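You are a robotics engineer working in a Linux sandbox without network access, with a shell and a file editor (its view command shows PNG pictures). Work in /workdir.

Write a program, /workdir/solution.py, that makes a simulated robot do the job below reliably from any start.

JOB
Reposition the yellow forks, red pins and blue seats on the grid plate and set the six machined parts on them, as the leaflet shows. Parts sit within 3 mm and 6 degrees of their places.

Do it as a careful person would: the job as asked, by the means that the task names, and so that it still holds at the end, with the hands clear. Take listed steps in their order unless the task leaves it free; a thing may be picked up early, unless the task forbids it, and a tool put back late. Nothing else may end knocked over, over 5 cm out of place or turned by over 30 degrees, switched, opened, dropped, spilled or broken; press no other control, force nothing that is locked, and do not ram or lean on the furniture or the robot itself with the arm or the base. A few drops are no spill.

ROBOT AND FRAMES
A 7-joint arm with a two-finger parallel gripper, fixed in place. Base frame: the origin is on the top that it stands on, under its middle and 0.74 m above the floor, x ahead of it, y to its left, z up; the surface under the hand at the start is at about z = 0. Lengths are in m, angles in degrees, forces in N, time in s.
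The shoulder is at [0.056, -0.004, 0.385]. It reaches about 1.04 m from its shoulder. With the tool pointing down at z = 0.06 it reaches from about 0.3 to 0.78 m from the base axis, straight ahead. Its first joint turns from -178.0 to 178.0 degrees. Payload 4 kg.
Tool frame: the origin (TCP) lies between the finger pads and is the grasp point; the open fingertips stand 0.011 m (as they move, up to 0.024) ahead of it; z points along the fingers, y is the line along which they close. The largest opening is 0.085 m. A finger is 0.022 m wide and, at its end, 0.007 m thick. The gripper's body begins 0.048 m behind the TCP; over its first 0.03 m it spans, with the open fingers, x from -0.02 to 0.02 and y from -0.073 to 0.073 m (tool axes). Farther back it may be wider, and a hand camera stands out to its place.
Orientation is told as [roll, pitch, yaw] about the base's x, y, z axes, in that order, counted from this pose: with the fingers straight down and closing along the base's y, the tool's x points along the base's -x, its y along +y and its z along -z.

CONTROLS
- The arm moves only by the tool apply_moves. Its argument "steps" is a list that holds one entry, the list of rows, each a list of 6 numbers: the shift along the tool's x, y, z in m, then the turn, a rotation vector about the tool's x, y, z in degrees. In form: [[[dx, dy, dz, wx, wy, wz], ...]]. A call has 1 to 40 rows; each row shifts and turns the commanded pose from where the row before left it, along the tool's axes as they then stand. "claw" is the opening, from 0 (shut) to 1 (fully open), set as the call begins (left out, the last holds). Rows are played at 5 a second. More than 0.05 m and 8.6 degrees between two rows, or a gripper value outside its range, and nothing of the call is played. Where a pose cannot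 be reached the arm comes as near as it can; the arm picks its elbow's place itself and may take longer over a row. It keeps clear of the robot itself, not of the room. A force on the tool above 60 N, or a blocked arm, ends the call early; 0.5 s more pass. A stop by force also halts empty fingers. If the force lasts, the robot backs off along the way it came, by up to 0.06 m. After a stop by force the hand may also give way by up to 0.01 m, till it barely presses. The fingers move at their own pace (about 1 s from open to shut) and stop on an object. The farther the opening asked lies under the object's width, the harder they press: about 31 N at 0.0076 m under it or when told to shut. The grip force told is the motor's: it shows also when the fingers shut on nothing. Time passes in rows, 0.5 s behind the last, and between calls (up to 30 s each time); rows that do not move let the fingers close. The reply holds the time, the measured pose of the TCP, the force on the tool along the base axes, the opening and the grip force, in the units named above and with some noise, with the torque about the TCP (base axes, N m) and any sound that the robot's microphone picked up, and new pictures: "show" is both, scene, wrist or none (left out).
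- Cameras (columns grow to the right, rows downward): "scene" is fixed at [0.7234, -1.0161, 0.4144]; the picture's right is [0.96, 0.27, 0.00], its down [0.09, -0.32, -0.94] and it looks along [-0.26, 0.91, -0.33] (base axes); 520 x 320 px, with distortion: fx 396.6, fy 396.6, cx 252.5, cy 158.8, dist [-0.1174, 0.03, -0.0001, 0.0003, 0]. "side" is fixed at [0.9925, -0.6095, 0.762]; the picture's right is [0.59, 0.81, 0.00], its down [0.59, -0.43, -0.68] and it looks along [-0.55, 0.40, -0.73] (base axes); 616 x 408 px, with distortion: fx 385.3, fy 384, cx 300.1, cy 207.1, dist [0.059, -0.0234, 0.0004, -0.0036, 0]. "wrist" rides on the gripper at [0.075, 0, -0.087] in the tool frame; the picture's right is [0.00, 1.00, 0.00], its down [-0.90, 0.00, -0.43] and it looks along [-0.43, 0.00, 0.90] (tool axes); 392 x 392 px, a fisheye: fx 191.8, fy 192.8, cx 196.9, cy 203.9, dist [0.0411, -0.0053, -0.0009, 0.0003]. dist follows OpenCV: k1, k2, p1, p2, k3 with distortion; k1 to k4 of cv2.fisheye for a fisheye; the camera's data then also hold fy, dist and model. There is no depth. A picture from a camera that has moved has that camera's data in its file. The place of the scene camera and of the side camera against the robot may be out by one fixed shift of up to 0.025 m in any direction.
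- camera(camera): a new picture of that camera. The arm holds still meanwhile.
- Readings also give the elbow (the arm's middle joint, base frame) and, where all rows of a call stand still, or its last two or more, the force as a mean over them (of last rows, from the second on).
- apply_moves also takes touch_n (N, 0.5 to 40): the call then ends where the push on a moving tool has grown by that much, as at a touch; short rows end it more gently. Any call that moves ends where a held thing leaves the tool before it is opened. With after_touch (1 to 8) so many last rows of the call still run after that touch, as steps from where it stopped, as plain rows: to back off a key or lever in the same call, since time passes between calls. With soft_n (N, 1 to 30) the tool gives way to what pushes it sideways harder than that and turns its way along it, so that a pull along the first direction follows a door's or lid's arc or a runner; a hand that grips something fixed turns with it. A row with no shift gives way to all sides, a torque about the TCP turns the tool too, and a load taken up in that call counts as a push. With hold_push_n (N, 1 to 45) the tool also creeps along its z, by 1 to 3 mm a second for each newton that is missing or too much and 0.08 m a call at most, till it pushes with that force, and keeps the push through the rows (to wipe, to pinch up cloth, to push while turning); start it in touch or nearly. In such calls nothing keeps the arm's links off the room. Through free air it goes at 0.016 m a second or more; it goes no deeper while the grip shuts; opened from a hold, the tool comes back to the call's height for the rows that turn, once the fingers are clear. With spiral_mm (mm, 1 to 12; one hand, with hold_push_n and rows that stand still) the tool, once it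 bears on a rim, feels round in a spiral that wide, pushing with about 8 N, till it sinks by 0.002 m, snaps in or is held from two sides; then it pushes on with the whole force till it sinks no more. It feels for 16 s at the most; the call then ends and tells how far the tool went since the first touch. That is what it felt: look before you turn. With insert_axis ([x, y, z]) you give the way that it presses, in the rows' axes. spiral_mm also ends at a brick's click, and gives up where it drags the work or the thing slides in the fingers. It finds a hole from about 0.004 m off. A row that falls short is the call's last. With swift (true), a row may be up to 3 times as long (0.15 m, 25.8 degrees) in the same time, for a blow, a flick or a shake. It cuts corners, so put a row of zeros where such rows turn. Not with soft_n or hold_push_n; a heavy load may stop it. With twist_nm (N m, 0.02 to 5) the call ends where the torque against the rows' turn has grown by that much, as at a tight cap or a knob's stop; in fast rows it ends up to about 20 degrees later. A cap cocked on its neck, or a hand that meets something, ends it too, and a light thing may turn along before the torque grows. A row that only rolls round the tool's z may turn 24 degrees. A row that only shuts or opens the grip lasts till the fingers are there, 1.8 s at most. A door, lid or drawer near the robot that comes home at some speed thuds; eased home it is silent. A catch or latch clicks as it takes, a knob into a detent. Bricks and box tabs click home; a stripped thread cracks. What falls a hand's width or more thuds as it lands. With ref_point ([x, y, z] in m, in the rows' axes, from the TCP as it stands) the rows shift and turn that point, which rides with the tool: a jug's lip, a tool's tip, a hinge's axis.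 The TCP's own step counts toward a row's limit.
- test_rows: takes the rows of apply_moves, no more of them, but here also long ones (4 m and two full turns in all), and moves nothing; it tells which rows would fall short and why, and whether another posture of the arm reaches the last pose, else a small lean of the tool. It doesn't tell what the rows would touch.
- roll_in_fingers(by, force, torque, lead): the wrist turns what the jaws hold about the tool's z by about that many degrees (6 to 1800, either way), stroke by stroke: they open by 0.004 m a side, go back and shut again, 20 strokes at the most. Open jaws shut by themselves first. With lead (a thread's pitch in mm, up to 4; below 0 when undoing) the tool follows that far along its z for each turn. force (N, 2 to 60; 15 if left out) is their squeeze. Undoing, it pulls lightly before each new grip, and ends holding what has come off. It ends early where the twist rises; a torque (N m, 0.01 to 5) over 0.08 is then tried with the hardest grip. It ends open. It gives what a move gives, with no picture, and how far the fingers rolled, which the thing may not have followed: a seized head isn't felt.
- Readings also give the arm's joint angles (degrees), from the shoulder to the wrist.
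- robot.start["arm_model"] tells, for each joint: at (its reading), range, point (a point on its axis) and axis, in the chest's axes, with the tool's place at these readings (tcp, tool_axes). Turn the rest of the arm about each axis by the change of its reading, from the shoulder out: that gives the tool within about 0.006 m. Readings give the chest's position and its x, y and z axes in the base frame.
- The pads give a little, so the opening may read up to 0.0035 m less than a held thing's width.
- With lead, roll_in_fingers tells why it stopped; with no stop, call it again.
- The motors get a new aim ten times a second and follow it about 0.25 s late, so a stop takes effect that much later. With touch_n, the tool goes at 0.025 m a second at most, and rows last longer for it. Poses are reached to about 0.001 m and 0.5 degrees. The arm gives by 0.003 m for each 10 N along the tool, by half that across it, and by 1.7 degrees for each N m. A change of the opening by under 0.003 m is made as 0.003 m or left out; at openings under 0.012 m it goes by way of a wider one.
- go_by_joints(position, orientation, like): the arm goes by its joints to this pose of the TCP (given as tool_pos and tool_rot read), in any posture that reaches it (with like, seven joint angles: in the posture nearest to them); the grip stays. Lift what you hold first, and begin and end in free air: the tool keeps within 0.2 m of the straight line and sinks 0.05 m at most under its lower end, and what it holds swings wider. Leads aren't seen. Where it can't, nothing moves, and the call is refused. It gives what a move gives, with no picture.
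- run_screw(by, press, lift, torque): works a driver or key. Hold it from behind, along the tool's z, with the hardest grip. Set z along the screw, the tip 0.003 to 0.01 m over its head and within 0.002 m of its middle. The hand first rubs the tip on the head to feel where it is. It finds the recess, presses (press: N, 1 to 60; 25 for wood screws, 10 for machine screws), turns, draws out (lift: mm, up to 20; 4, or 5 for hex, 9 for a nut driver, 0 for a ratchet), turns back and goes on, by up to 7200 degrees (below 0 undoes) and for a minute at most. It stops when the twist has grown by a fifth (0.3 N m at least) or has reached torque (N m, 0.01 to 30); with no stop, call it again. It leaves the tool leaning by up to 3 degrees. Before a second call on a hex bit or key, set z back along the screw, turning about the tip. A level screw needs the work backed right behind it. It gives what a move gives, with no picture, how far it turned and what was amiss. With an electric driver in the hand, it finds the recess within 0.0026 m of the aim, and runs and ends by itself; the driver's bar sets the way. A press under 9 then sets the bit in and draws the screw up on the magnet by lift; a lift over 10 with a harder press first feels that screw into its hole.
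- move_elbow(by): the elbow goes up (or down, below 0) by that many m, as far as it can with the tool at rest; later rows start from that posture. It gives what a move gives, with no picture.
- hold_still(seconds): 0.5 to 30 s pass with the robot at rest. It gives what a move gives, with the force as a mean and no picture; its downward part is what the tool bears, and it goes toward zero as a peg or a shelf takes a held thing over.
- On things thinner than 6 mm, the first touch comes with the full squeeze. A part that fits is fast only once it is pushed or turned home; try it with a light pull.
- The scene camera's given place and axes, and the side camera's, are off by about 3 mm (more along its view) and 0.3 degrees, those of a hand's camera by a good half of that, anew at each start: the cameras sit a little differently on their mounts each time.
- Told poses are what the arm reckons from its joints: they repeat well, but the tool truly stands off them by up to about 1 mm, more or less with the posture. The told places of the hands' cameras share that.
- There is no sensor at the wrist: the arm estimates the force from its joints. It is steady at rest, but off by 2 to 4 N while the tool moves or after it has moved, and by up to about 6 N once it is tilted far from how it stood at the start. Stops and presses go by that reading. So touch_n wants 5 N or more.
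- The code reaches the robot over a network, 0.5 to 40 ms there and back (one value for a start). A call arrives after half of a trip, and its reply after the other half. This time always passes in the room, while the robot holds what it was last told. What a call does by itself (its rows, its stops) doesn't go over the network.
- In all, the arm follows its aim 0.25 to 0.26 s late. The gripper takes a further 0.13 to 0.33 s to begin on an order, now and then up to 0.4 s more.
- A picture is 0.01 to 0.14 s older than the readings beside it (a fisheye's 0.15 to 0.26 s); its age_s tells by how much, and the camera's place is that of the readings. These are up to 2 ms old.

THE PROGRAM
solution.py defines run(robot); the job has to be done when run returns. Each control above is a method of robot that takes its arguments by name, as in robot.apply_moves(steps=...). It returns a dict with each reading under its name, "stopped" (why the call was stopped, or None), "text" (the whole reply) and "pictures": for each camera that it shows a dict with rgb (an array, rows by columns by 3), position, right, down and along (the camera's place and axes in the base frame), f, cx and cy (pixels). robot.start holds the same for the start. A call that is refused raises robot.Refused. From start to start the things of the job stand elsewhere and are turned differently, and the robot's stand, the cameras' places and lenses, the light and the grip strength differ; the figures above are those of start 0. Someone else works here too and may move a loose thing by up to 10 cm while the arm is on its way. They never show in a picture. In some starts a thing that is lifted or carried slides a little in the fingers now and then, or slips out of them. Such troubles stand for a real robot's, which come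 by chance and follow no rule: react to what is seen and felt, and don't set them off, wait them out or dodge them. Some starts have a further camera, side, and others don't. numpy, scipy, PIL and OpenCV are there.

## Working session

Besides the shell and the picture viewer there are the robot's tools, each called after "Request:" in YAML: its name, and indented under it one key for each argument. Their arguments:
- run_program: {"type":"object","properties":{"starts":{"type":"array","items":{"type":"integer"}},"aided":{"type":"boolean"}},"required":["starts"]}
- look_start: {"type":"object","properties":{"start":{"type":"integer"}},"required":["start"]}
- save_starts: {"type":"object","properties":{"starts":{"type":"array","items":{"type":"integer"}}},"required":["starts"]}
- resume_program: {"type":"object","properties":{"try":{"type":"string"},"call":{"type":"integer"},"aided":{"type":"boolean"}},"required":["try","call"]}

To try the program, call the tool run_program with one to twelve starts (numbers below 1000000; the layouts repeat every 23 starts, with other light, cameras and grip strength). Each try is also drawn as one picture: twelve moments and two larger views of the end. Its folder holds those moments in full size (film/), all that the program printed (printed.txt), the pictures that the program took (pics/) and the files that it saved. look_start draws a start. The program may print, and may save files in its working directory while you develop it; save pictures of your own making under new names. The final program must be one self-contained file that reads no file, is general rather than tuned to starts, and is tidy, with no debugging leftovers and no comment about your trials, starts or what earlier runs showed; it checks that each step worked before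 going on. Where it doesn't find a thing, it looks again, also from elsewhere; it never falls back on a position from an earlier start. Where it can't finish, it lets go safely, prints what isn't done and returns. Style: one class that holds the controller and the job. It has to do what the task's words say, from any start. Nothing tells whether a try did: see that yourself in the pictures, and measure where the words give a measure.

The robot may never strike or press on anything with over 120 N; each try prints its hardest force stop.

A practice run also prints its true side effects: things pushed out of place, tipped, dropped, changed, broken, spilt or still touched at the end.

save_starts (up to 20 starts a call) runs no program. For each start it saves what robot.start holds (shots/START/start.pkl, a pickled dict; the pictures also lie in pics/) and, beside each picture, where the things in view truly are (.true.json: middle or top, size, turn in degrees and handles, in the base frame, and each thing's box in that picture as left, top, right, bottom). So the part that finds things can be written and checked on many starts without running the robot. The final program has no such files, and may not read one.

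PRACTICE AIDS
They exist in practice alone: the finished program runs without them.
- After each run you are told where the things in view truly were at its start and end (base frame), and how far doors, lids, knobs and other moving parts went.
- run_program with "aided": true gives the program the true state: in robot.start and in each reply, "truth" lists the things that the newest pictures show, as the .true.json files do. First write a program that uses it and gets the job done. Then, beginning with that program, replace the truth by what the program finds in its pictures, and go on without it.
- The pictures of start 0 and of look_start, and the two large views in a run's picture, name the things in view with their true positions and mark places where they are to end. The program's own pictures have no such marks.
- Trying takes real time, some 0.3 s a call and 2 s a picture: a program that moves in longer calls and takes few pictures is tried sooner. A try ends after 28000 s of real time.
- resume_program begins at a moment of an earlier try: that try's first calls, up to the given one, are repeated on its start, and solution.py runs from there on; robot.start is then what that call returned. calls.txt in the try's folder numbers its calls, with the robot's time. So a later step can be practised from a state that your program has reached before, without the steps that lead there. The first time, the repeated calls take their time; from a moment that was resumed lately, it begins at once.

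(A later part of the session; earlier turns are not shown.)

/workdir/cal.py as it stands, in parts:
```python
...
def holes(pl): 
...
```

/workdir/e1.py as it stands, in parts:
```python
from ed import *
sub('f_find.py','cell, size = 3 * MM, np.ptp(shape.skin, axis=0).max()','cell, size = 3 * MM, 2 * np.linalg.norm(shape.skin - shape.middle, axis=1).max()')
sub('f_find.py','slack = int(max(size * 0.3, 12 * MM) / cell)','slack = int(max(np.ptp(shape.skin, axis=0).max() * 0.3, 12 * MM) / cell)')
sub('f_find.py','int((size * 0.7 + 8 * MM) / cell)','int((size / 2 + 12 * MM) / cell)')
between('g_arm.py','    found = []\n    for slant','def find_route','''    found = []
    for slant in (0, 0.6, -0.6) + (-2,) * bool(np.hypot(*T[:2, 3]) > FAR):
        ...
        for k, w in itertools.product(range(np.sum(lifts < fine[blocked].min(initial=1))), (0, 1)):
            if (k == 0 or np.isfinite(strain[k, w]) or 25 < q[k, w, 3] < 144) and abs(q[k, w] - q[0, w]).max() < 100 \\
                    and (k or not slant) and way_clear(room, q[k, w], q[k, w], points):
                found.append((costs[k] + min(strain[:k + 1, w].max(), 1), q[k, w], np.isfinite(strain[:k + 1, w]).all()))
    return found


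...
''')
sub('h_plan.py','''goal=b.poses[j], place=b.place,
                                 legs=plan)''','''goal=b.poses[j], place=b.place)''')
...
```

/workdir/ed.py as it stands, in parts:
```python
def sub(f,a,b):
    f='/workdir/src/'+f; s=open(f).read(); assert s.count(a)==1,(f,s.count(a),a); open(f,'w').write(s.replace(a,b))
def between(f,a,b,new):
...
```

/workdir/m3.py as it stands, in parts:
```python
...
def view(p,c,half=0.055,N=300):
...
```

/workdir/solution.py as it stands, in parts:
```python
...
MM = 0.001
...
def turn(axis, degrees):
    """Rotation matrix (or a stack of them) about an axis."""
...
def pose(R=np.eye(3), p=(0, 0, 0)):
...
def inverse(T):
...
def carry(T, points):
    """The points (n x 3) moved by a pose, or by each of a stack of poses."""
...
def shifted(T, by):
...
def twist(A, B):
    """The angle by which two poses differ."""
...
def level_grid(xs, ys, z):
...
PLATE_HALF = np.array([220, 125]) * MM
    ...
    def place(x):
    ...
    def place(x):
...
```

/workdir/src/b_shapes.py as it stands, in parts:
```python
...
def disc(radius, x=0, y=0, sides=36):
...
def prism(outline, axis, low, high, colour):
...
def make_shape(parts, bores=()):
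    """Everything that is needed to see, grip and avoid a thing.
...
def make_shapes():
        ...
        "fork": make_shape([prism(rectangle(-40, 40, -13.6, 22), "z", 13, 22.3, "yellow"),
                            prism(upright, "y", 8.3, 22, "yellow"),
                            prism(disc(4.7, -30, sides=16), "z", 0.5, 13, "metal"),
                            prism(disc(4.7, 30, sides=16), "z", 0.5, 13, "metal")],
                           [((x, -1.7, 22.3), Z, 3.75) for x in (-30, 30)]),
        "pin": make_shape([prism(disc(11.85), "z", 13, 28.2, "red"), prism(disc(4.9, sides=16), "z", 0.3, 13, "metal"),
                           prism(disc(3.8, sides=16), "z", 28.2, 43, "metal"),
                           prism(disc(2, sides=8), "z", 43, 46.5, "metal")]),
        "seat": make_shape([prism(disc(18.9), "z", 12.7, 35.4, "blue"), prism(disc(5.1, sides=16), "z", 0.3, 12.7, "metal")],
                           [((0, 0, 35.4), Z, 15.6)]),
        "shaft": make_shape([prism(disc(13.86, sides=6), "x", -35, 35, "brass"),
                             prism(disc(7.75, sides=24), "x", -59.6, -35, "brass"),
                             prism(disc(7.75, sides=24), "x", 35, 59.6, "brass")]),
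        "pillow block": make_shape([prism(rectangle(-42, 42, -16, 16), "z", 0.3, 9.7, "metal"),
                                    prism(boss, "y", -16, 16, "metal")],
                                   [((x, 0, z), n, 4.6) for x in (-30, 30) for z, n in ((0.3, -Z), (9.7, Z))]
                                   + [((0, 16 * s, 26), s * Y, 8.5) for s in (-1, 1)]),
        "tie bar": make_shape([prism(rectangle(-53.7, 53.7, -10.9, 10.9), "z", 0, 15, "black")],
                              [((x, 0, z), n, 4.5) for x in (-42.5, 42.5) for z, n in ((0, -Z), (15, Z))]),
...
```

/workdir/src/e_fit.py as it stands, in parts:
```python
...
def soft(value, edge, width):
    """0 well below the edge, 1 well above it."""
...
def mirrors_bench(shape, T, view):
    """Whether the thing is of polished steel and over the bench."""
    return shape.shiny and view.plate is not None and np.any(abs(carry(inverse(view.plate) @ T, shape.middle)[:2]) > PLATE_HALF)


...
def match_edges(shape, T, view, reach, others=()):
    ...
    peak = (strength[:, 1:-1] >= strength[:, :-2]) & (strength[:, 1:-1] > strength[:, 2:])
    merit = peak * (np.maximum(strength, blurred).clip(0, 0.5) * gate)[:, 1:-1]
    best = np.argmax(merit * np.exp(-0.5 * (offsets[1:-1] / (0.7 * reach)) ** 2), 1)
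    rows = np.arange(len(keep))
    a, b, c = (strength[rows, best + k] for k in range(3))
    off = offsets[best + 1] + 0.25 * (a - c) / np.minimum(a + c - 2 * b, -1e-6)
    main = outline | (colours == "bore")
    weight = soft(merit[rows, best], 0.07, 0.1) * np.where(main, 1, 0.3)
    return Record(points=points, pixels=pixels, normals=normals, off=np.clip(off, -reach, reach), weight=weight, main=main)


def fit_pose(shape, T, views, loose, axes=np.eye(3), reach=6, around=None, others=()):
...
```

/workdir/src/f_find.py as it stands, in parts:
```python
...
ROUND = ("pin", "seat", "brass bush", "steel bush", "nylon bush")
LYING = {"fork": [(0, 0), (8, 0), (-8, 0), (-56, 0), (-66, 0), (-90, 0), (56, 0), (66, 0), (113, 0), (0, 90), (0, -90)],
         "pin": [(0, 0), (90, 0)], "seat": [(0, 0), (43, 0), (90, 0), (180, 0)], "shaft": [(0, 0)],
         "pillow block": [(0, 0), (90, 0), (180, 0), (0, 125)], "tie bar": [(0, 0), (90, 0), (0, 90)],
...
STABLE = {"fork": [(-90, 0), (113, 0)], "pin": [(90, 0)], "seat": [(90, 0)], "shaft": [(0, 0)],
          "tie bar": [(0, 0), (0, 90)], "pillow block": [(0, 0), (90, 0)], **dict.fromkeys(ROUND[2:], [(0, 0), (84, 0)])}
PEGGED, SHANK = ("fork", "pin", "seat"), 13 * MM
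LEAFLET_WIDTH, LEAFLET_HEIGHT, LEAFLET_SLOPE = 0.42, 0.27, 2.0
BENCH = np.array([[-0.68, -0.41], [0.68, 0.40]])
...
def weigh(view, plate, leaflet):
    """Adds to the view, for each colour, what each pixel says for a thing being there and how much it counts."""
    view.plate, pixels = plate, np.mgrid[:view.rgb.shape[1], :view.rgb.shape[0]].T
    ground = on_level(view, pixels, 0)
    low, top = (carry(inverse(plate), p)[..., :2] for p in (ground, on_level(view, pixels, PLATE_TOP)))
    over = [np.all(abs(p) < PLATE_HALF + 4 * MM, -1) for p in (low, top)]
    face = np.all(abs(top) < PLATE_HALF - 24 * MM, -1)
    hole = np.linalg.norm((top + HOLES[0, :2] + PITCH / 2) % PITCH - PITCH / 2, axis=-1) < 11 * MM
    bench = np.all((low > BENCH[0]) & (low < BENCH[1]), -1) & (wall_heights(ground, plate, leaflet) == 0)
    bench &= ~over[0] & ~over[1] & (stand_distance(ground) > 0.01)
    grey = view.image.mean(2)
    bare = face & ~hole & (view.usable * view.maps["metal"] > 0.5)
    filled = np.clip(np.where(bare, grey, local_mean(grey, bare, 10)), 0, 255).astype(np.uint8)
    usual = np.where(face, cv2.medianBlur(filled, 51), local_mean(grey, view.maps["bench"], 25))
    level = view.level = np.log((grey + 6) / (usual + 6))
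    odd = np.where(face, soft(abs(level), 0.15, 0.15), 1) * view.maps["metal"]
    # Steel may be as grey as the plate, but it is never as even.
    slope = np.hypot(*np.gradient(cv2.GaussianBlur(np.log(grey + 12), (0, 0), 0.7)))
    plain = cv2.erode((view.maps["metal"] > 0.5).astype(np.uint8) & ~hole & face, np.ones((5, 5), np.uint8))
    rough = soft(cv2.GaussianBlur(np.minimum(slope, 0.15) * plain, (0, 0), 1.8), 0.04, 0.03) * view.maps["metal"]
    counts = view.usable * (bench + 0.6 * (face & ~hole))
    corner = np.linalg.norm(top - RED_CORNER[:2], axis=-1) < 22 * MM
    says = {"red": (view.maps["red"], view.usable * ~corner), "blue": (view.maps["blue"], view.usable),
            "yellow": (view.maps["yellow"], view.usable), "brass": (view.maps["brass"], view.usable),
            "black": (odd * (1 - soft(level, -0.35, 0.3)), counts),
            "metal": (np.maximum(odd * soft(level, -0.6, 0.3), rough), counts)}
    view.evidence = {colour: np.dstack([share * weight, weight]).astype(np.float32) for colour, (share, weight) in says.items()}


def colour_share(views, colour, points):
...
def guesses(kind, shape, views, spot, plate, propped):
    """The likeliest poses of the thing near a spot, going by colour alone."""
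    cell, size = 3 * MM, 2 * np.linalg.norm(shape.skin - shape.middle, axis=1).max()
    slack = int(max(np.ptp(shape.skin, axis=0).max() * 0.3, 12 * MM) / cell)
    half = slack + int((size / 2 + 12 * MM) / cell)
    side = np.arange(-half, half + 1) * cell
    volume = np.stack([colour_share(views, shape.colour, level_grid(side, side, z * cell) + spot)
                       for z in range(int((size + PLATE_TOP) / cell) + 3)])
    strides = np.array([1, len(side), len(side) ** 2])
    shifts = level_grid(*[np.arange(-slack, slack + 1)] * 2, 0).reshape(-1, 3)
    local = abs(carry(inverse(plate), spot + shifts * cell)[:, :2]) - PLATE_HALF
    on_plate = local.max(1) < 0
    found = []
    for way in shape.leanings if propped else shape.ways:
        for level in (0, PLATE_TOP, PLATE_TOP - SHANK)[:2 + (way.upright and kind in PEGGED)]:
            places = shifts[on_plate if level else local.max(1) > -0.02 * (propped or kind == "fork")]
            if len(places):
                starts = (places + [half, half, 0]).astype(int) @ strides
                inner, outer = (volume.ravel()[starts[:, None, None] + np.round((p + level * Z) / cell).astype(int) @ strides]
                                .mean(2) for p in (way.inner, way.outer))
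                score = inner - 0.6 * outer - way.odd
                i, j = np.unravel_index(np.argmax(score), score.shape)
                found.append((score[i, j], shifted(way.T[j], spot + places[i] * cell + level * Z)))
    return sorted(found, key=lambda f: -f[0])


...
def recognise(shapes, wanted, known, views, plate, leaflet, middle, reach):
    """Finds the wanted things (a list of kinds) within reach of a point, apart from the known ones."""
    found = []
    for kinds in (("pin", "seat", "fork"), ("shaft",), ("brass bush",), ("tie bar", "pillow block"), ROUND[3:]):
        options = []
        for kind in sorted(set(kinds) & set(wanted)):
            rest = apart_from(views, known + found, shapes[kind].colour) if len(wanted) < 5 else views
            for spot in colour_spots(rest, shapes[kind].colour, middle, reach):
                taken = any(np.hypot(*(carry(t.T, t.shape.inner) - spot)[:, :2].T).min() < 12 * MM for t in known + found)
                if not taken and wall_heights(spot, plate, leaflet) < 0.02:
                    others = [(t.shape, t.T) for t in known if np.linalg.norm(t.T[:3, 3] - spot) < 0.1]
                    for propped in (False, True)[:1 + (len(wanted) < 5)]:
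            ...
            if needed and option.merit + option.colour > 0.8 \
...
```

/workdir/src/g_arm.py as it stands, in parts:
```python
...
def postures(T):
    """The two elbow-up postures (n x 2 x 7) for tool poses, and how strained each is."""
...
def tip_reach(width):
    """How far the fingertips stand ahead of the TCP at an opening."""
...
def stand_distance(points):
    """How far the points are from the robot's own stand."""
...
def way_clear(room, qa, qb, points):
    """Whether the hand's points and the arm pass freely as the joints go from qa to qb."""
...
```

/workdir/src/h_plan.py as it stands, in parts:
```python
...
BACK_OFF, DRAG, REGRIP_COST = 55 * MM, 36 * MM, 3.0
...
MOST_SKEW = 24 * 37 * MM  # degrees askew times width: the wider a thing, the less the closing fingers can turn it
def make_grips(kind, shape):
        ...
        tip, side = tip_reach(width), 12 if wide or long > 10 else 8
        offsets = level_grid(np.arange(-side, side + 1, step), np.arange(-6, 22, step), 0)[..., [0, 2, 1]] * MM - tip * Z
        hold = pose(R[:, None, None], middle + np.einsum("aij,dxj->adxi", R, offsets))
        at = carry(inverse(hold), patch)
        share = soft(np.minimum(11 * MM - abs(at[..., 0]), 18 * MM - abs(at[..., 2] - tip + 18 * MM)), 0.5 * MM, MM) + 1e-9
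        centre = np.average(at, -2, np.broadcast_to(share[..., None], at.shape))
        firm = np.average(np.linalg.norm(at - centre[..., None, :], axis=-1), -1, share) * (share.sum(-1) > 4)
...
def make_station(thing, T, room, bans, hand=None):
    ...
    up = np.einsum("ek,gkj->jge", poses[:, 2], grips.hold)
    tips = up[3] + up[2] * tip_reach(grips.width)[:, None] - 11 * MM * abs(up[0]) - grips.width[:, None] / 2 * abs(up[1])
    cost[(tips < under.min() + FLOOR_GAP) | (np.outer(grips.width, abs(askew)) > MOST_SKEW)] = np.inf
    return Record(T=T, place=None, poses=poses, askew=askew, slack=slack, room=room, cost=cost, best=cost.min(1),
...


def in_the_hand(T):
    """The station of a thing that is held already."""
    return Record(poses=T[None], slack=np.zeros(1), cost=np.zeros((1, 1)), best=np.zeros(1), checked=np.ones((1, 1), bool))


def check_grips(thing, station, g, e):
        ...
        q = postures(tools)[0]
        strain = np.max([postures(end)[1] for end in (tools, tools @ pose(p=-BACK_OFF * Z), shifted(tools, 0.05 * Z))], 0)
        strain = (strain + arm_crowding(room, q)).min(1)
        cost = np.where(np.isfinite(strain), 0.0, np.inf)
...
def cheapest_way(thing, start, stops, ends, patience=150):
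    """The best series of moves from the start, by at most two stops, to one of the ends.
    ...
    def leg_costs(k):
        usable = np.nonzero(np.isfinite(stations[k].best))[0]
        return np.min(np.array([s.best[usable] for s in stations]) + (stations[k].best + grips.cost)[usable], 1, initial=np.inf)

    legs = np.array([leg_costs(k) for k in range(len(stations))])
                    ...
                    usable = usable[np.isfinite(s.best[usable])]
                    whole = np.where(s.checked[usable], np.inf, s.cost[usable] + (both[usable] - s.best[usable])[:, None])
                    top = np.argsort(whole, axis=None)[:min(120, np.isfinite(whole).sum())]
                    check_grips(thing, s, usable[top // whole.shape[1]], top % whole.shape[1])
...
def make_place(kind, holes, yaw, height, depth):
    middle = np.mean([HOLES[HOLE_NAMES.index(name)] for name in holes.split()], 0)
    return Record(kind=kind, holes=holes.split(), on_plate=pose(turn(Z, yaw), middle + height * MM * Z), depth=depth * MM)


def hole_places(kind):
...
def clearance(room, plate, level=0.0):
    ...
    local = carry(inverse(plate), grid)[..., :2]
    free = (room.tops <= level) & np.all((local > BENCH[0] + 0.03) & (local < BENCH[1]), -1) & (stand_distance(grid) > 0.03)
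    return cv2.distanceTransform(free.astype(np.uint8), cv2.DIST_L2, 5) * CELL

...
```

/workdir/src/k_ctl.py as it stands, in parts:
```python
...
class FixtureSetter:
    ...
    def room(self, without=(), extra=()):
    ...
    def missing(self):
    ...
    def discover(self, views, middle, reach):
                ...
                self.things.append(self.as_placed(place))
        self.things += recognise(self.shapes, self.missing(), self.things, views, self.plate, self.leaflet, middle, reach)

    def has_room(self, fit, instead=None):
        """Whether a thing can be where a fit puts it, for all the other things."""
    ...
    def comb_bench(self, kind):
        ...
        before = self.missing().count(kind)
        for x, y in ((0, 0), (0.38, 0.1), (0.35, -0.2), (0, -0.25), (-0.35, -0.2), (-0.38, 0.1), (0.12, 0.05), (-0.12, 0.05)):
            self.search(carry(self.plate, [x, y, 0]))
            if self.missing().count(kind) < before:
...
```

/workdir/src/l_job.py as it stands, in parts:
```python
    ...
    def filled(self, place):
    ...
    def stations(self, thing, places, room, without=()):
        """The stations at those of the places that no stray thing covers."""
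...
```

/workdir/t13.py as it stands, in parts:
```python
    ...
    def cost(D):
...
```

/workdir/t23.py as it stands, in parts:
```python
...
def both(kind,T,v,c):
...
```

```bash
cd /workdir && cat src/l_job.py src/z_run.py; cat x_dbg.py
```

```text
    # -- planning

    def sits(self, thing, place, slack=1.0):
        """Whether the thing is on the place."""
        if thing.kind != place.kind:
            return False
        goals = self.plate @ place.on_plate @ symmetries(thing.kind)
        off = carry(goals, thing.shape.middle) - carry(thing.T, thing.shape.middle)
        if thing.kind in (*ROUND, "shaft"):
            axis = 0 if thing.kind == "shaft" else 2
            turned = angle_between(goals[:, :3, axis], thing.T[:3, axis])
        else:
            turned = twist(goals, thing.T)
        return bool(np.any((np.linalg.norm(off, axis=1) < 2.4 * MM * slack) & (turned < 4.5 * slack)))

    def is_placed(self, thing):
        return any(self.sits(thing, place) for place in self.places)

    def has_rolled(self, thing):
        """Whether the thing is the shaft, in its forks, with no flat lying level."""
        return thing.kind == "shaft" and self.is_placed(thing) and \
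            angle_between(up_in("shaft", 0, 0), thing.T[2, :3]).min() > 5.3

    def filled(self, place):
        return any(self.sits(thing, place) for thing in self.things)

    def stations(self, thing, places, room, without=()):
        """The stations at those of the places that no stray thing covers."""
        strays = [carry(t.T, t.shape.skin) for t in self.things
                  if not any(t is other for other in (thing, *without)) and not self.is_placed(t)]
        strays = np.concatenate(strays or [np.full((1, 3), 9.0)]) @ [1, 1j, 0]
        stations = []
        for place in places:
            T = place.T if place.on_plate is None else self.plate @ place.on_plate
            near = strays[abs(strays - T[:2, 3] @ [1, 1j]) < 0.1]
            if abs(near[:, None] - carry(T, thing.shape.skin) @ [1, 1j, 0]).min(initial=1) > 4 * MM:
                stations.append(make_station(thing, T, room, self.bans))
                stations[-1].place = place
        return stations

    def stopovers(self, thing, room, keep_off=()):
        """Free holes and places on the bench where the thing can be left for a while."""
        holes = []
        for place in hole_places(thing.kind):
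            at = carry(self.plate @ place.on_plate, thing.shape.skin)
            if room.transit[map_cells(at)].max() < PLATE_TOP + MARGINS[3] + MM:
                holes.append((abs(np.linalg.norm(at.mean(0)[:2]) - 0.48), place, at.mean(0)))
        holes = [place for _, place, at in sorted(holes, key=lambda h: h[0])
                 if all(np.linalg.norm(at - point) > 0.11 for point in keep_off)]
        ways = [way for lie, way in zip(LYING[thing.kind], thing.shape.ways) if lie in STABLE[thing.kind]]
        bench = [Record(on_plate=None, T=shifted(T, spot)) for spot in free_spots(room, self.plate, 3, keep_off)
                 for way in ways for T in way.T[::3]]
        return holes[:30 if thing.kind == "fork" else 6] + bench

    def plan(self, thing, places, regrip=2 * REGRIP_COST, without=()):
        """The cost and the first move of the best way for a thing to one of the places.

        Stopovers are considered if the direct way costs more than regrip.
        """
        room = self.room([thing, *without])
        start = make_station(thing, thing.T, room, self.bans, self.tool)
        ends = self.stations(thing, places, room, without)
        way = cheapest_way(thing, start, [], ends)
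        if way[0] > regrip and ends and np.isfinite(start.best).any():
            stops = self.stations(thing, self.stopovers(thing, room), room, without)
            way = min(way, cheapest_way(thing, start, stops, ends), key=lambda w: w[0])
        return way

    def plan_with_grasp(self, move):
        """A move that suits the way in which the held thing now sits, or None."""
        hold = inverse(self.grasp)[None]
        grips = Record(hold=hold, heads=hold, width=np.array([move.width]), cost=np.zeros(1), family=np.zeros(1, int))
        thing = Record(kind=self.held.kind, shape=Record(**{**vars(self.held.shape), "grips": grips}))
        room = self.room()
        for places in ([move.place], self.stopovers(thing, room)):
            ends = self.stations(thing, places, room, [self.held])
            cost, new = cheapest_way(thing, in_the_hand(self.tool @ self.grasp), [], ends)
            if new is not None:
                return new
        return None

    def blockers(self, thing, places):
        """Stray things without which there would be a way for the thing."""
        points = [carry(thing.T, thing.shape.middle)] + [(self.plate @ place.on_plate)[:3, 3] for place in places]
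        gaps = [(min(np.linalg.norm(carry(t.T, t.shape.skin) - point, axis=1).min() for point in points), t)
                for t in self.things if t is not thing and not self.is_placed(t)]
        near = [t for gap, t in sorted(gaps, key=lambda g: g[0]) if gap < 0.17]
        if not near or self.plan(thing, places, without=near)[1] is None:
            return []
        for other in near[::-1]:
            fewer = [t for t in near if t is not other]
            if self.plan(thing, places, without=fewer)[1] is not None:
                near = fewer
        return near

    # -- handling

    def hover(self, thing, move):
        """Goes to just short of a grip and looks.  Tells whether the thing and its neighbours are still there."""
        try:
            self.travel(move.pick @ pose(p=-BACK_OFF * Z), claw=move.opening / MAX_OPENING)
        except Trouble:
            self.bans.append(move.pick)
            raise
        view = self.picture()
        if not self.confirm(thing, view):
            return False
        gone = self.review([view])
        if gone:
            self.search(carry(gone[0].T, gone[0].shape.middle), [view])
        return not gone

    def pick(self, thing, move):
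        """Grips the thing from the pose over it and lifts it clear."""
        near = move.pick @ pose(p=-14 * MM * Z)
        self.glide([move.pick @ pose(p=-BACK_OFF * Z), near], step=0.012, claw=move.opening / MAX_OPENING)
        self.glide([move.pick], step=0.005, touch_n=10)
        tool = self.tool
        if self.is_at(move.pick, 3.5 * MM, 3):
            self.open_to(0)
        if not -4.5 * MM < self.opening - move.width < 3 * MM:
            self.bans.append(move.pick)
            self.withdraw(move.opening)
            self.find_anew(thing)
            raise Trouble(f"the grip on the {thing.kind} failed")
        off = carry(inverse(move.pick), tool[:3, 3]) * [1, 0, 1]
        self.held, self.picked = thing, tool
        self.grasp = self.gripped = inverse(move.hold @ pose(p=off))
        self.glide([shifted(self.tool, 18 * MM * Z)], step=0.01)
        rise = np.concatenate([carry(shifted(self.tool, h * Z), self.load_points()) for h in (0.02, 0.04, 0.06, 0.09)])
        if stand_distance(rise).min() < 6 * MM:
            self.glide([self.tool @ pose(p=-BACK_OFF * Z)], step=0.015)

    def withdraw(self, opening):
        """Opens the fingers and draws them back."""
        if self.held is not None:
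            self.held.T, self.held = self.tool @ self.grasp, None
        self.open_to(opening)
        self.glide([self.tool @ pose(p=-BACK_OFF * Z)], step=0.02, rest=SETTLE)

    def measure_grasp(self, view, trust):
        """Sees how the thing sits in the fingers.

        It counts as sitting as it was gripped unless the picture says otherwise;
        the more trust there is, the plainer the picture has to show a turn.
        """
        shape, axes, pivot = self.held.shape, self.tool[:3, :3], self.tool @ pose(p=10 * MM * Z)
        gripped, last, turned = self.tool @ self.gripped, self.tool @ self.grasp, axes @ self.picked[:3, :3].T
        downs = [-Z] + [-turned[:, 2]] * bool(turned[2, 2] < 0.8)
        starts = [shifted(pivot @ pose(turn(Y, angle)) @ inverse(pivot) @ last, slide) for angle in (0, -12, 12, -25, 25)
                  for slide in [0 * Z] + [far * MM * down for far in (5, 10, 16) for down in downs]]
        fits = [fit_pose(shape, gripped, [view], (1.5, 1.5, 0.6, 0.7, 0.7, 1), turned, 4)]
        fits += [fit_pose(shape, start, [view], (4, 0.7, 4, 2, 6, 2), axes, 6) for start in starts]
        trust *= soft(fits[0][1], 0.3, 0.2)
        merits = [quality + ends_agree(shape, T, [view]) / 3 - trust * min(twist(T, gripped) / 55, 0.3) - 0.1 * (k > 0)
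                  for k, (T, quality) in enumerate(fits)]
        T, quality = fits[np.argmax(merits)]
        if quality > 0.3:
            self.grasp = inverse(self.tool) @ T

    def aim(self, move, plate):
        """The tool's pose that sets the held thing on its place."""
        goal = plate @ inverse(self.plate) @ move.goal
        if self.held.kind in (*ROUND, "shaft"):
            axis, play = (X, 0.1) if self.held.kind == "shaft" else (Z, 20)
            spins = pose(turn(axis, np.arange(-play, play, 0.25)))
            goal = goal @ spins[np.argmin(twist(goal @ spins, self.tool @ self.grasp))]
        return goal @ inverse(self.grasp)

    def push_home(self, home, depth):
        """Slides the held thing down onto its place.  Tells whether it got there."""
        press = MM if self.held.kind == "shaft" else 3.5 * MM
        self.glide([shifted(home, (depth + 3 * MM) * Z)], step=0.01)
        self.glide([shifted(home, (depth - 2 * MM) * Z), shifted(home, -press * Z)], step=0.003, touch_n=15)
        if self.tool[2, 3] - home[2, 3] > 3 * MM:
            self.note(self.robot.apply_moves(steps=[[[0.0] * 6] * 5], hold_push_n=10, spiral_mm=4,
                                             insert_axis=(-self.tool[2, :3]).tolist()))
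        return self.tool[2, 3] - home[2, 3] < 3 * MM

    def lower(self, goal):
        """Takes the held thing to the bench, feels for it and lets go."""
        self.travel(shifted(goal, 0.015 * Z))
        self.glide([shifted(goal, -0.035 * Z)], step=0.004, touch_n=10)
        self.grasp = inverse(self.tool) @ shifted(self.tool @ self.grasp, (goal - self.tool)[2, 3] * Z)
        self.glide([shifted(self.tool, MM * Z)])
        self.withdraw(self.opening + ROOM_TO_OPEN)

    def put(self, move):
        """Carries the held thing to its place, sets it there and lets go."""
        planned, home, trust = self.grasp, move.goal @ inverse(self.grasp), 1.0
        for _ in range(7):
            if move.place.on_plate is None:
                return self.lower(home)
            over = (move.place.depth + 19 * MM) * Z
            if self.is_at(shifted(home, over), 0.04, 25):
                rise = max(0, home[2, 3] + over[2] - self.tool[2, 3])
                self.glide([shifted(self.tool, rise * Z), shifted(home, over)], step=0.01, rest=SETTLE)
            else:
                self.travel(shifted(home, over))
            view = self.picture()
            self.measure_grasp(view, trust)
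            middle = self.held.shape.middle
            if np.linalg.norm(carry(planned, middle) - carry(self.grasp, middle)) > 4 * MM or twist(planned, self.grasp) > 8:
                planned, move = self.grasp, self.plan_with_grasp(move)
                if move is None:
                    break
                home = move.goal @ inverse(self.grasp)
                continue
            home = self.aim(move, plate_as_seen(view, self.plate))
            if self.is_at(shifted(home, over), 5 * MM, 5):
                if self.push_home(home, move.place.depth):
                    self.glide([shifted(self.tool, MM * Z)])
                    return self.withdraw(move.width + ROOM_TO_OPEN)
                trust /= 3
        raise Trouble(f"the {self.held.kind} did not go onto its place")

    def set_down(self):
        """Lowers the held thing onto a free spot of the bench; it may hang lower in the fingers than it was gripped."""
        self.grasp = inverse(self.tool) @ shifted(self.tool @ self.grasp, -0.02 * Z)
        for spot in free_spots(self.room(), self.plate, 3):
            for R in (self.tool[:3, :3], turn(Z, heading(spot) - heading(self.tool[:3, 3])) @ self.tool[:3, :3],
                      turn(Z, heading(spot) + 90) @ DOWN):
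                at = self.load_points() @ R.T
                goal = pose(R, spot - at[np.argmin(at[:, 2])])
                if np.isfinite(postures(goal)[1]).any():
                    return self.lower(goal)
        raise Trouble("no free spot was found on the bench")

    def recover(self):
        """After a mishap: empties the hand, and finds what it held."""
        thing, self.reading = self.held, self.robot.hold_still(seconds=1.0)
        if self.opening > 2.5 * MM:
            self.glide([shifted(self.tool, 0.03 * Z)], step=0.015)
            self.set_down()
            self.confirm(thing, self.picture())
        else:
            self.held, spot = None, self.tool[:3, 3]
            self.forget(thing)
            above = shifted(self.tool, max(0.03, 0.13 - spot[2]) * Z)
            if not self.glide([above], step=0.02):
                self.glide([above], step=0.02)
            self.open_to(MAX_OPENING)
            self.search(spot)

    def drag(self, thing):
        """Draws a thing that can't be gripped toward more room, with the fingertips on its back."""
        tool, by = plan_drag(thing, self.room([thing]), self.plate)
        if tool is None:
            raise Trouble(f"no grip was found for the {thing.kind}")
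        self.open_to(0)
        self.travel(shifted(tool, 0.015 * Z))
        self.glide([shifted(tool, -4 * MM * Z)], step=0.003, touch_n=6)
        self.glide([shifted(self.tool, by)], step=0.004, hold_push_n=6, insert_axis=(-self.tool[2, :3]).tolist())
        self.glide([shifted(self.tool, 0.05 * Z)], step=0.02)
        self.open_to(MAX_OPENING)

    # -- the job

    def bring(self, thing, places, repeats=3):
        """Makes the first move of the thing's way to one of the places.  Tells whether there is a way."""
        if thing.lead < 0.3 and (view := self.look_at(carry(thing.T, thing.shape.middle), 0.17)):
            if not self.confirm(thing, view):
                return True
        for looks in range(5):
            move = self.plan(thing, places, REGRIP_COST * (2 if thing is not self.last else 5))[1]
            if move is None:
                return False
            if not (looks and self.is_at(move.pick @ pose(p=-BACK_OFF * Z), 15 * MM, 16)):
                planned = thing.T
                if not self.hover(thing, move):
                    break
                if looks < 2 or mean_shift(thing.shape, planned, thing.T) > 2.5 * MM:
                    continue
            self.pick(thing, move)
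            self.bans.append(move.goal @ move.hold)
            self.put(move)
            self.bans, self.last = [], thing
            if self.confirm(thing, self.squared(self.picture())) and self.has_rolled(thing) and repeats:
                self.bring(thing, places, repeats - 1)
            break
        return True

    def make_way(self, thing, places):
        """Where no grip suits: looks more closely; after that, moves what is in the way or drags the thing free."""
        middle = carry(thing.T, thing.shape.middle)
        if np.linalg.norm(self.studied - middle) < 8 * MM:
            busy = [middle] + [(self.plate @ place.on_plate)[:3, 3] for place in self.places]
            blockers = self.blockers(thing, places)
            if any(self.bring(other, self.stopovers(other, self.room([other]), busy)) for other in blockers):
                return
            thing = (blockers + [thing])[0]
            self.drag(thing)
        self.studied, self.bans = middle, []
        self.find_anew(thing)

    def advance(self, spare, places):
        """Does the next thing toward getting one of the spare things onto one of the places."""
        costs = np.array([self.plan(thing, places, np.inf)[0] for thing in spare])
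        # Awkward things go first, while the plate is still empty round their places.
        order = np.argsort(np.where(costs < 2 * REGRIP_COST, -costs, -np.inf))
        order = sorted(order, key=lambda k: spare[k] is not self.last)
        if not any(self.bring(spare[k], places) for k in order):
            self.make_way(spare[order[0]], places)

    def open_places(self):
        """The unfilled places of the first step that isn't done."""
        unfilled = ([p for p in step if not self.filled(p)] for step in self.steps)
        return next((places for places in unfilled if places), [])

    def fill_places(self):
        """Works through the steps in their order; a mishap is put right before going on."""
        tries = collections.Counter()
        while places := self.open_places():
            kind = places[0].kind
            tries[kind, len(places)] += 1
            if tries[kind, len(places)] > 24:
                raise Trouble(f"the {kind} would not go on")
            spare = [t for t in self.things if t.kind == kind and not self.is_placed(t)]
            try:
                if self.held:
                    self.recover()
                elif spare:
                    self.advance(spare, places)
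                elif not self.comb_bench(kind):
                    break
            except (Trouble, self.robot.Refused) as trouble:
                print(f"Trying again: {trouble}.")
        if places:
            raise Trouble(f"a {places[0].kind} is nowhere to be seen")

    def inspect(self):
        """Looks once more at the machined parts; each can only lie right if what bears it does."""
        views = [self.look_at(carry(self.plate, [x, y, 0.02]), 0.22) for x, y in ((-0.09, -0.01), (0.12, 0.05))]
        views = [self.squared(view) for view in views if view is not None]
        for thing in [t for t in self.things if t.kind not in PEGGED]:
            middle = carry(thing.T, thing.shape.middle)
            near = self.clear_views(thing, views)
            if not near or not self.is_placed(fit := self.refit(thing, near[:1])) or fit.quality < 0.45:
                view = self.look_at(middle, 0.17, unlike=near)
                if view is not None:
                    self.confirm(thing, self.squared(view))

    def leave(self):
        """Lets go of whatever is in the hand and lifts the hand clear."""
        for _ in range(3):
            try:
                if self.held:
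                    self.recover()
                return self.glide([shifted(self.tool, max(0, 0.2 - self.tool[2, 3]) * Z)], claw=1.0)
            except (Trouble, self.robot.Refused) as trouble:
                print(f"While letting go: {trouble}.")

    def do_job(self):
        try:
            self.take_stock()
            for _ in range(3):
                self.fill_places()
                self.inspect()
                if not self.open_places():
                    break
        except (Trouble, self.robot.Refused) as trouble:
            print(f"Stopping: {trouble}.")
        finally:
            self.leave()
        undone = [p for p in self.places if not self.filled(p)]
        print("Not done: " + ", ".join(f"{p.kind} at {'-'.join(p.holes)}" for p in undone) if undone else "All is in place.")


def run(robot):
    FixtureSetter(robot).do_job()
def run(robot):
    import pickle,time,traceback,sys
    np.set_printoptions(precision=1,suppress=True,linewidth=200)
    LOG=[]; JL=[]; out=open('dbg.txt','w'); ST={}; DROP=0; SIDE=0; RNG=np.random.default_rng(int(abs(robot.start['tool_pos'][0])*1e4)+1)
    class Proxy:
        Refused=robot.Refused; start=robot.start; n=0
        def __getattr__(s,k):
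            def f(**a):
                Proxy.n+=1
                if DROP and k=='apply_moves' and j.held is not None and ST.get('drop') is not None:
                    rows=a['steps'][0]; ST['drop']-=len(rows)
                    if ST['drop']<=0:
                        cut=len(rows)+ST['drop']; ST['drop']=None
                        if cut>0: Proxy.n+=1; robot.apply_moves(**dict(a,steps=[rows[:cut]]))
                        r=robot.apply_moves(steps=[[[0.0]*6]],claw=min(1,j.opening/0.085+0.12)); r=robot.apply_moves(steps=[[[0.0]*6]],claw=0.0); Proxy.n+=1
                        say('DROPPED',j.held.kind,np.array(r['tool_pos'])*1e3); return dict(r,stopped='the held thing left the tool')
                try: r=getattr(robot,k)(**a)
                except robot.Refused as e: say('REFUSED',k,str(e)[:30],j.joints,np.array(a.get('like',0))); raise
                if r.get('stopped') and 'as was asked' not in str(r['stopped']): say('STOP',k,str(r['stopped'])[:90])
                if 'short' in r.get('text',''): say('SHORT',r['text'][:200].replace('\n',' '))
                if 'sound' in r.get('text',''): say('SOUND',[l for l in r['text'].split('\n') if 'sound' in l])
                if k=='go_by_joints' and abs(np.array(r['joint angles'])-a['like']).max()>8: say('POSTURE',np.array(r['joint angles']),np.array(a['like']))
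                if 'joint angles' in r: JL.append((Proxy.n,k,a,r['joint angles'],r['tool_pos'],r['tool_rot'],r.get('stopped'),r.get('force')))
                if r.get('truth'): ST['truth']=r['truth']
                return r
            return f
    def say(*a): print('[%d t%.0f]'%(Proxy.n,j.reading['time_s']),*a,file=out,flush=True)
    def terr(kind,shape,T):
        c=carry(T,shape.middle); tt=[t for t in ST.get('truth',[]) if 'centre' in t and kind.split()[-1] in t['name']]
        if not tt: return ''
        t=min(tt,key=lambda t:np.linalg.norm(c-t['centre'])); return 'err %s tilt %.0f/%s'%((c-t['centre'])*1e3,angle_between(T[:3,2],Z),t.get('tilt'))
    def slim(view): return {a:b for a,b in vars(view).items() if a not in('maps','image','evidence','usable','level')}
    def keep(tag,kind,T,view,**k): LOG.append(dict(tag=tag,n=Proxy.n,kind=kind,T=T,view=slim(view),truth=ST.get('truth'),**k))
    class J(FixtureSetter):
        def picture(s):
            v=FixtureSetter.picture(s); keep('pic',None,None,v,things=[(t.kind,t.T) for t in s.things]); return v
        def confirm(s,thing,view,*a,**k):
            T0=thing.T; f=s.refit(thing,[view],anew=not s.is_placed(thing)); keep('confirm',thing.kind,T0,view,others=[(t.kind,t.T) for t in s.things if t is not thing])
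            say('confirm',thing.kind,'q %.2f moved %.1f %.1f'%(f.quality,np.linalg.norm(carry(f.T,thing.shape.middle)-carry(T0,thing.shape.middle))*1e3,twist(f.T,T0)),terr(thing.kind,thing.shape,f.T),'PLACED'*s.is_placed(f),'lead %.2f'%f.lead if f.lead<1 else '')
            return FixtureSetter.confirm(s,thing,view,*a,**k)
        def pick(s,thing,move):
            say('PICK',thing.kind,thing.T[:3,3]*1e3,'tilt %.0f w %.0f open %d ->'%(angle_between(move.pick[:3,2],-Z),move.width*1e3,move.opening*1e3),getattr(move.place,'holes','bench'),'tilt %.0f'%angle_between((move.goal@move.hold)[:3,2],-Z))
            ST['drop']=None; FixtureSetter.pick(s,thing,move)
            if DROP and RNG.random()<DROP: ST['drop']=int(RNG.integers(1,11))
        def measure_grasp(s,view,trust):
            g=s.grasp; keep('grasp',s.held.kind,s.tool@g,view,picked=s.picked,gripped=s.gripped); FixtureSetter.measure_grasp(s,view,trust); m=s.held.shape.middle
            say('grasp w %.1f'%(s.opening*1e3),(carry(s.grasp,m)-carry(g,m))*1e3,np.degrees(rotation_vector(s.grasp[:3,:3]@g[:3,:3].T)),terr(s.held.kind,s.held.shape,s.tool@s.grasp))
        def push_home(s,home,depth):
            t=s.reading['time_s']; r=FixtureSetter.push_home(s,home,depth)
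            say('push',r,'%.1fs'%(s.reading['time_s']-t),(s.tool-home)[:3,3]*1e3,'F',np.array(s.reading['force'])); return r
        def lower(s,goal):
            t=s.held; FixtureSetter.lower(s,goal); say('lowered',goal[:3,3]*1e3,(s.tool@pose(p=BACK_OFF*Z)-goal)[:3,3]*1e3)
        def search(s,*a,**k):
            say('SEARCH',s.missing()); FixtureSetter.search(s,*a,**k); say('searched; missing',s.missing())
        def recover(s,*a,**k):
            say('RECOVER',s.held and s.held.kind,s.opening); return FixtureSetter.recover(s,*a,**k)
        def drag(s,thing):
            say('DRAG',thing.kind,thing.T[:3,3]*1e3); FixtureSetter.drag(s,thing); say('dragged')
        def take_stock(s):
            FixtureSetter.take_stock(s)
            if SIDE and RNG.random()<SIDE:
                for _ in range(3):
                    bar=[t for t in s.things if t.kind=='tie bar'][0]
                    if abs(bar.T[2,1])>0.9: break
                    say('HARNESS lays the bar on its side')
                    try: s.recover() if s.held else s.bring(bar,[Record(on_plate=None,T=shifted(T,spot)) for spot in free_spots(s.room([bar]),s.plate,3) for T in bar.shape.ways[1].T[::2]])
                    except Trouble as e: say('harness',e)
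        def forget(s,thing):
            say('forget',thing.kind,thing.T[:3,3]*1e3); return FixtureSetter.forget(s,thing)
    import builtins; globals()['print']=lambda *a,**k:(builtins.print(*a,**k),k or builtins.print('***',*a,file=out,flush=True))
    j=J(Proxy()); t0=time.time(); ONLY=0
    if ONLY: j.steps=j.steps[:ONLY]; j.inspect=lambda:None
    try: j.do_job()
    except Exception: traceback.print_exc(file=sys.stdout)
    say('END real %.0f cpu %.0f'%(time.time()-t0,time.process_time()))
    if j.plate is not None:
        pickle.dump(dict(log=LOG,joints=JL,plate=j.plate,leaflet=j.leaflet,white=j.white,mount=j.mount,things=[(t.kind,t.T) for t in j.things]),open('log.pkl','wb'))
```

```bash
cd /workdir && cp -r src /workdir/cache/src_ctx7 && cat > tidy.py <<'EOF'
from ed import sub
def s(f,a,b): sub('/workdir/src/'+f if False else f,a,b)
import re
def rep(f,a,b):
    p='/workdir/src/'+f; t=open(p).read(); assert t.count(a)==1,(f,a,t.count(a)); open(p,'w').write(t.replace(a,b))
rep('b_shapes.py','''        "seat": make_shape([prism(disc(18.9), "z", 12.7, 35.4, "blue"), prism(disc(5.1, sides=16), "z", 0.3, 12.7, "metal")],
''','''        "seat": make_shape([prism(disc(18.9), "z", 12.7, 35.4, "blue"),
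                            prism(disc(5.1, sides=16), "z", 0.3, 12.7, "metal")],
''')
rep('e_fit.py','''    return shape.shiny and view.plate is not None and np.any(abs(carry(inverse(view.plate) @ T, shape.middle)[:2]) > PLATE_HALF)
''','''    if not shape.shiny or view.plate is None:
        return False
    return np.any(abs(carry(inverse(view.plate) @ T, shape.middle)[:2]) > PLATE_HALF)
''')
rep('e_fit.py','''    return Record(points=points, pixels=pixels, normals=normals, off=np.clip(off, -reach, reach), weight=weight, main=main)
''','''    return Record(points=points, pixels=pixels, normals=normals, off=np.clip(off, -reach, reach), weight=weight,
                  main=main)
''')
rep('f_find.py','''LYING = {"fork": [(0, 0), (8, 0), (-8, 0), (-56, 0), (-66, 0), (-90, 0), (56, 0), (66, 0), (113, 0), (0, 90), (0, -90)],
''','''# The usual ways to lie and those that a thing can be left in, as roll and pitch.
LYING = {"fork": [(roll, 0) for roll in (0, 8, -8, -56, -66, -90, 56, 66, 113)] + [(0, 90), (0, -90)],
''')
rep('f_find.py','''          "tie bar": [(0, 0), (0, 90)], "pillow block": [(0, 0), (90, 0)], **dict.fromkeys(ROUND[2:], [(0, 0), (84, 0)])}
''','''          "tie bar": [(0, 0), (0, 90)], "pillow block": [(0, 0), (90, 0)],
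          **dict.fromkeys(ROUND[2:], [(0, 0), (84, 0)])}
''')
rep('f_find.py','''    view.evidence = {colour: np.dstack([share * weight, weight]).astype(np.float32) for colour, (share, weight) in says.items()}
''','''    view.evidence = {colour: np.dstack([share * weight, weight]).astype(np.float32)
                     for colour, (share, weight) in says.items()}
''')
rep('f_find.py','''                inner, outer = (volume.ravel()[starts[:, None, None] + np.round((p + level * Z) / cell).astype(int) @ strides]
                                .mean(2) for p in (way.inner, way.outer))
''','''                cells = (np.round((p + level * Z) / cell).astype(int) @ strides for p in (way.inner, way.outer))
                inner, outer = (volume.ravel()[starts[:, None, None] + c].mean(2) for c in cells)
''')
rep('f_find.py','''                taken = any(np.hypot(*(carry(t.T, t.shape.inner) - spot)[:, :2].T).min() < 12 * MM for t in known + found)
''','''                taken = any(np.hypot(*(carry(t.T, t.shape.inner) - spot)[:, :2].T).min() < 12 * MM
                            for t in known + found)
''')
rep('g_arm.py','''            if (k == 0 or np.isfinite(strain[k, w]) or 25 < q[k, w, 3] < 144) and abs(q[k, w] - q[0, w]).max() < 100 \\
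                    and (k or not slant) and way_clear(room, q[k, w], q[k, w], points):
                found.append((costs[k] + min(strain[:k + 1, w].max(), 1), q[k, w], np.isfinite(strain[:k + 1, w]).all()))
''','''            if (k == 0 or np.isfinite(strain[k, w]) or 25 < q[k, w, 3] < 144) and abs(q[k, w] - q[0, w]).max() < 100 \\
                    and (k or not slant) and way_clear(room, q[k, w], q[k, w], points):
                worst = strain[:k + 1, w].max()
                found.append((costs[k] + min(worst, 1), q[k, w], np.isfinite(worst)))
''')
rep('h_plan.py','''        offsets = level_grid(np.arange(-side, side + 1, step), np.arange(-6, 22, step), 0)[..., [0, 2, 1]] * MM - tip * Z
''','''        offsets = level_grid(np.arange(-side, side + 1, step), np.arange(-6, 22, step), 0)
        offsets = offsets[..., [0, 2, 1]] * MM - tip * Z
''')
rep('h_plan.py','''        share = soft(np.minimum(11 * MM - abs(at[..., 0]), 18 * MM - abs(at[..., 2] - tip + 18 * MM)), 0.5 * MM, MM) + 1e-9
''','''        on_pad = np.minimum(11 * MM - abs(at[..., 0]), 18 * MM - abs(at[..., 2] - tip + 18 * MM))
        share = soft(on_pad, 0.5 * MM, MM) + 1e-9
''')
rep('h_plan.py','''    tips = up[3] + up[2] * tip_reach(grips.width)[:, None] - 11 * MM * abs(up[0]) - grips.width[:, None] / 2 * abs(up[1])
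''','''    width = grips.width[:, None]
    tips = up[3] + up[2] * tip_reach(width) - 11 * MM * abs(up[0]) - width / 2 * abs(up[1])
''')
rep('h_plan.py','''(np.outer(grips.width, abs(askew)) > MOST_SKEW)''','''(width * abs(askew) > MOST_SKEW)''')
rep('h_plan.py','''    return Record(poses=T[None], slack=np.zeros(1), cost=np.zeros((1, 1)), best=np.zeros(1), checked=np.ones((1, 1), bool))
''','''    return Record(poses=T[None], slack=np.zeros(1), cost=np.zeros((1, 1)), best=np.zeros(1),
                  checked=np.ones((1, 1), bool))
''')
rep('h_plan.py','''        strain = np.max([postures(end)[1] for end in (tools, tools @ pose(p=-BACK_OFF * Z), shifted(tools, 0.05 * Z))], 0)
''','''        passed = tools, tools @ pose(p=-BACK_OFF * Z), shifted(tools, 0.05 * Z)
        strain = np.max([postures(T)[1] for T in passed], 0)
''')
rep('h_plan.py','''        return np.min(np.array([s.best[usable] for s in stations]) + (stations[k].best + grips.cost)[usable], 1, initial=np.inf)
''','''        sums = np.array([s.best[usable] for s in stations]) + (stations[k].best + grips.cost)[usable]
        return sums.min(1, initial=np.inf)
''')
rep('h_plan.py','''                    whole = np.where(s.checked[usable], np.inf, s.cost[usable] + (both[usable] - s.best[usable])[:, None])
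''','''                    elsewhere = both[usable] - s.best[usable]
                    whole = np.where(s.checked[usable], np.inf, s.cost[usable] + elsewhere[:, None])
''')
rep('h_plan.py','''    return Record(kind=kind, holes=holes.split(), on_plate=pose(turn(Z, yaw), middle + height * MM * Z), depth=depth * MM)
''','''    return Record(kind=kind, holes=holes.split(), on_plate=pose(turn(Z, yaw), middle + height * MM * Z),
                  depth=depth * MM)
''')
rep('h_plan.py','''    free = (room.tops <= level) & np.all((local > BENCH[0] + 0.03) & (local < BENCH[1]), -1) & (stand_distance(grid) > 0.03)
''','''    on_bench = np.all((local > BENCH[0] + 0.03) & (local < BENCH[1]), -1)
    free = (room.tops <= level) & on_bench & (stand_distance(grid) > 0.03)
''')
rep('k_ctl.py','''        self.things += recognise(self.shapes, self.missing(), self.things, views, self.plate, self.leaflet, middle, reach)
''','''        self.things += recognise(self.shapes, self.missing(), self.things, views, self.plate, self.leaflet,
                                 middle, reach)
''')
rep('k_ctl.py','''        for x, y in ((0, 0), (0.38, 0.1), (0.35, -0.2), (0, -0.25), (-0.35, -0.2), (-0.38, 0.1), (0.12, 0.05), (-0.12, 0.05)):
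''','''        parts = (0, 0), (0.38, 0.1), (0.35, -0.2), (0, -0.25), (-0.35, -0.2), (-0.38, 0.1), (0.12, 0.05), (-0.12, 0.05)
        for x, y in parts:
''')
rep('l_job.py','''            cost, new = cheapest_way(thing, in_the_hand(self.tool @ self.grasp), [], ends)
''','''            new = cheapest_way(thing, in_the_hand(self.tool @ self.grasp), [], ends)[1]
''')
rep('l_job.py','''        starts = [shifted(pivot @ pose(turn(Y, angle)) @ inverse(pivot) @ last, slide) for angle in (0, -12, 12, -25, 25)
                  for slide in [0 * Z] + [far * MM * down for far in (5, 10, 16) for down in downs]]
''','''        slides = [0 * Z] + [far * MM * down for far in (5, 10, 16) for down in downs]
        starts = [shifted(pivot @ pose(turn(Y, angle)) @ inverse(pivot) @ last, slide)
                  for angle in (0, -12, 12, -25, 25) for slide in slides]
''')
rep('l_job.py','''            if np.linalg.norm(carry(planned, middle) - carry(self.grasp, middle)) > 4 * MM or twist(planned, self.grasp) > 8:
''','''            slid = np.linalg.norm(carry(planned, middle) - carry(self.grasp, middle))
            if slid > 4 * MM or twist(planned, self.grasp) > 8:
''')
rep('l_job.py','''        undone = [p for p in self.places if not self.filled(p)]
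        print("Not done: " + ", ".join(f"{p.kind} at {'-'.join(p.holes)}" for p in undone) if undone else "All is in place.")
''','''        undone = [f"{p.kind} at {'-'.join(p.holes)}" for p in self.places if not self.filled(p)]
        print(f"Not done: {', '.join(undone)}." if undone else "All is in place.")
''')
EOF
python3 tidy.py && awk 'length>120{print FILENAME":"FNR": "$0}' src/*.py; python3 build.py final && python3 -m py_compile solution.py && wc solution.py; python3 -m pyflakes solution.py 2>&1 | head; cat t19.py | head -60
```

```text
  2120  14038 109243 solution.py
python3.13: No module named pyflakes
# whole job on the kinematic stand-in: finds planner / route failures
from t6 import *
import lib; lib.plate_as_seen=lambda v,p:p; lib.make_shapes=lambda:SH
class J(FixtureSetter):
    def picture(s): return None
    def squared(s,v): return v
    def confirm(s,t,v): return True
    def review(s,v): return []
    def measure_grasp(s,v,t): pass
    def search(s,*a): s.things+=s.lost; s.lost=[]; print('search',end=' ')
    def open_to(s,w): FixtureSetter.open_to(s,w or s.w)
    def pick(s,t,m): s.w=m.width; s.n+=1; FixtureSetter.pick(s,t,m)
    def put(s,m): t=s.held; FixtureSetter.put(s,m); t.T=m.goal
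    def drag(s,t): print('DRAG',t.kind,end=' '); T,by=plan_drag(t,s.room([t]),s.plate); t.T=shifted(t.T,by*0.5)
def make(n):
    pl,lf,F=pickle.load(open(f'cache/f{n}.pkl','rb'))
    j=J(Fake(n)); j.set_plate(pl); j.leaflet=lf; j.walls=wall_heights(map_grid(),pl,lf); j.n=j.vias=0
    j.things=[Record(lead=1,kind=k,shape=SH[k],T=T) for k,T in F]; return j
if __name__=='__main__':
  for n in map(int,sys.argv[1:]):
    j=make(n); t0=time.time()
    try: j.fill_places()
    except (Trouble,SystemError) as e: print('STOP',e)
    print(n,'picks',j.n,'vias',j.vias,'sim %.0f cpu %.0f'%(j.robot.t,time.time()-t0),flush=True)
```

```bash
cd /workdir && export OMP_NUM_THREADS=1 OPENBLAS_NUM_THREADS=1 && timeout 500 python3 t19.py 3 2>&1 | tail -5
```

```text
3 picks 17 vias 0 sim 431 cpu 33
```

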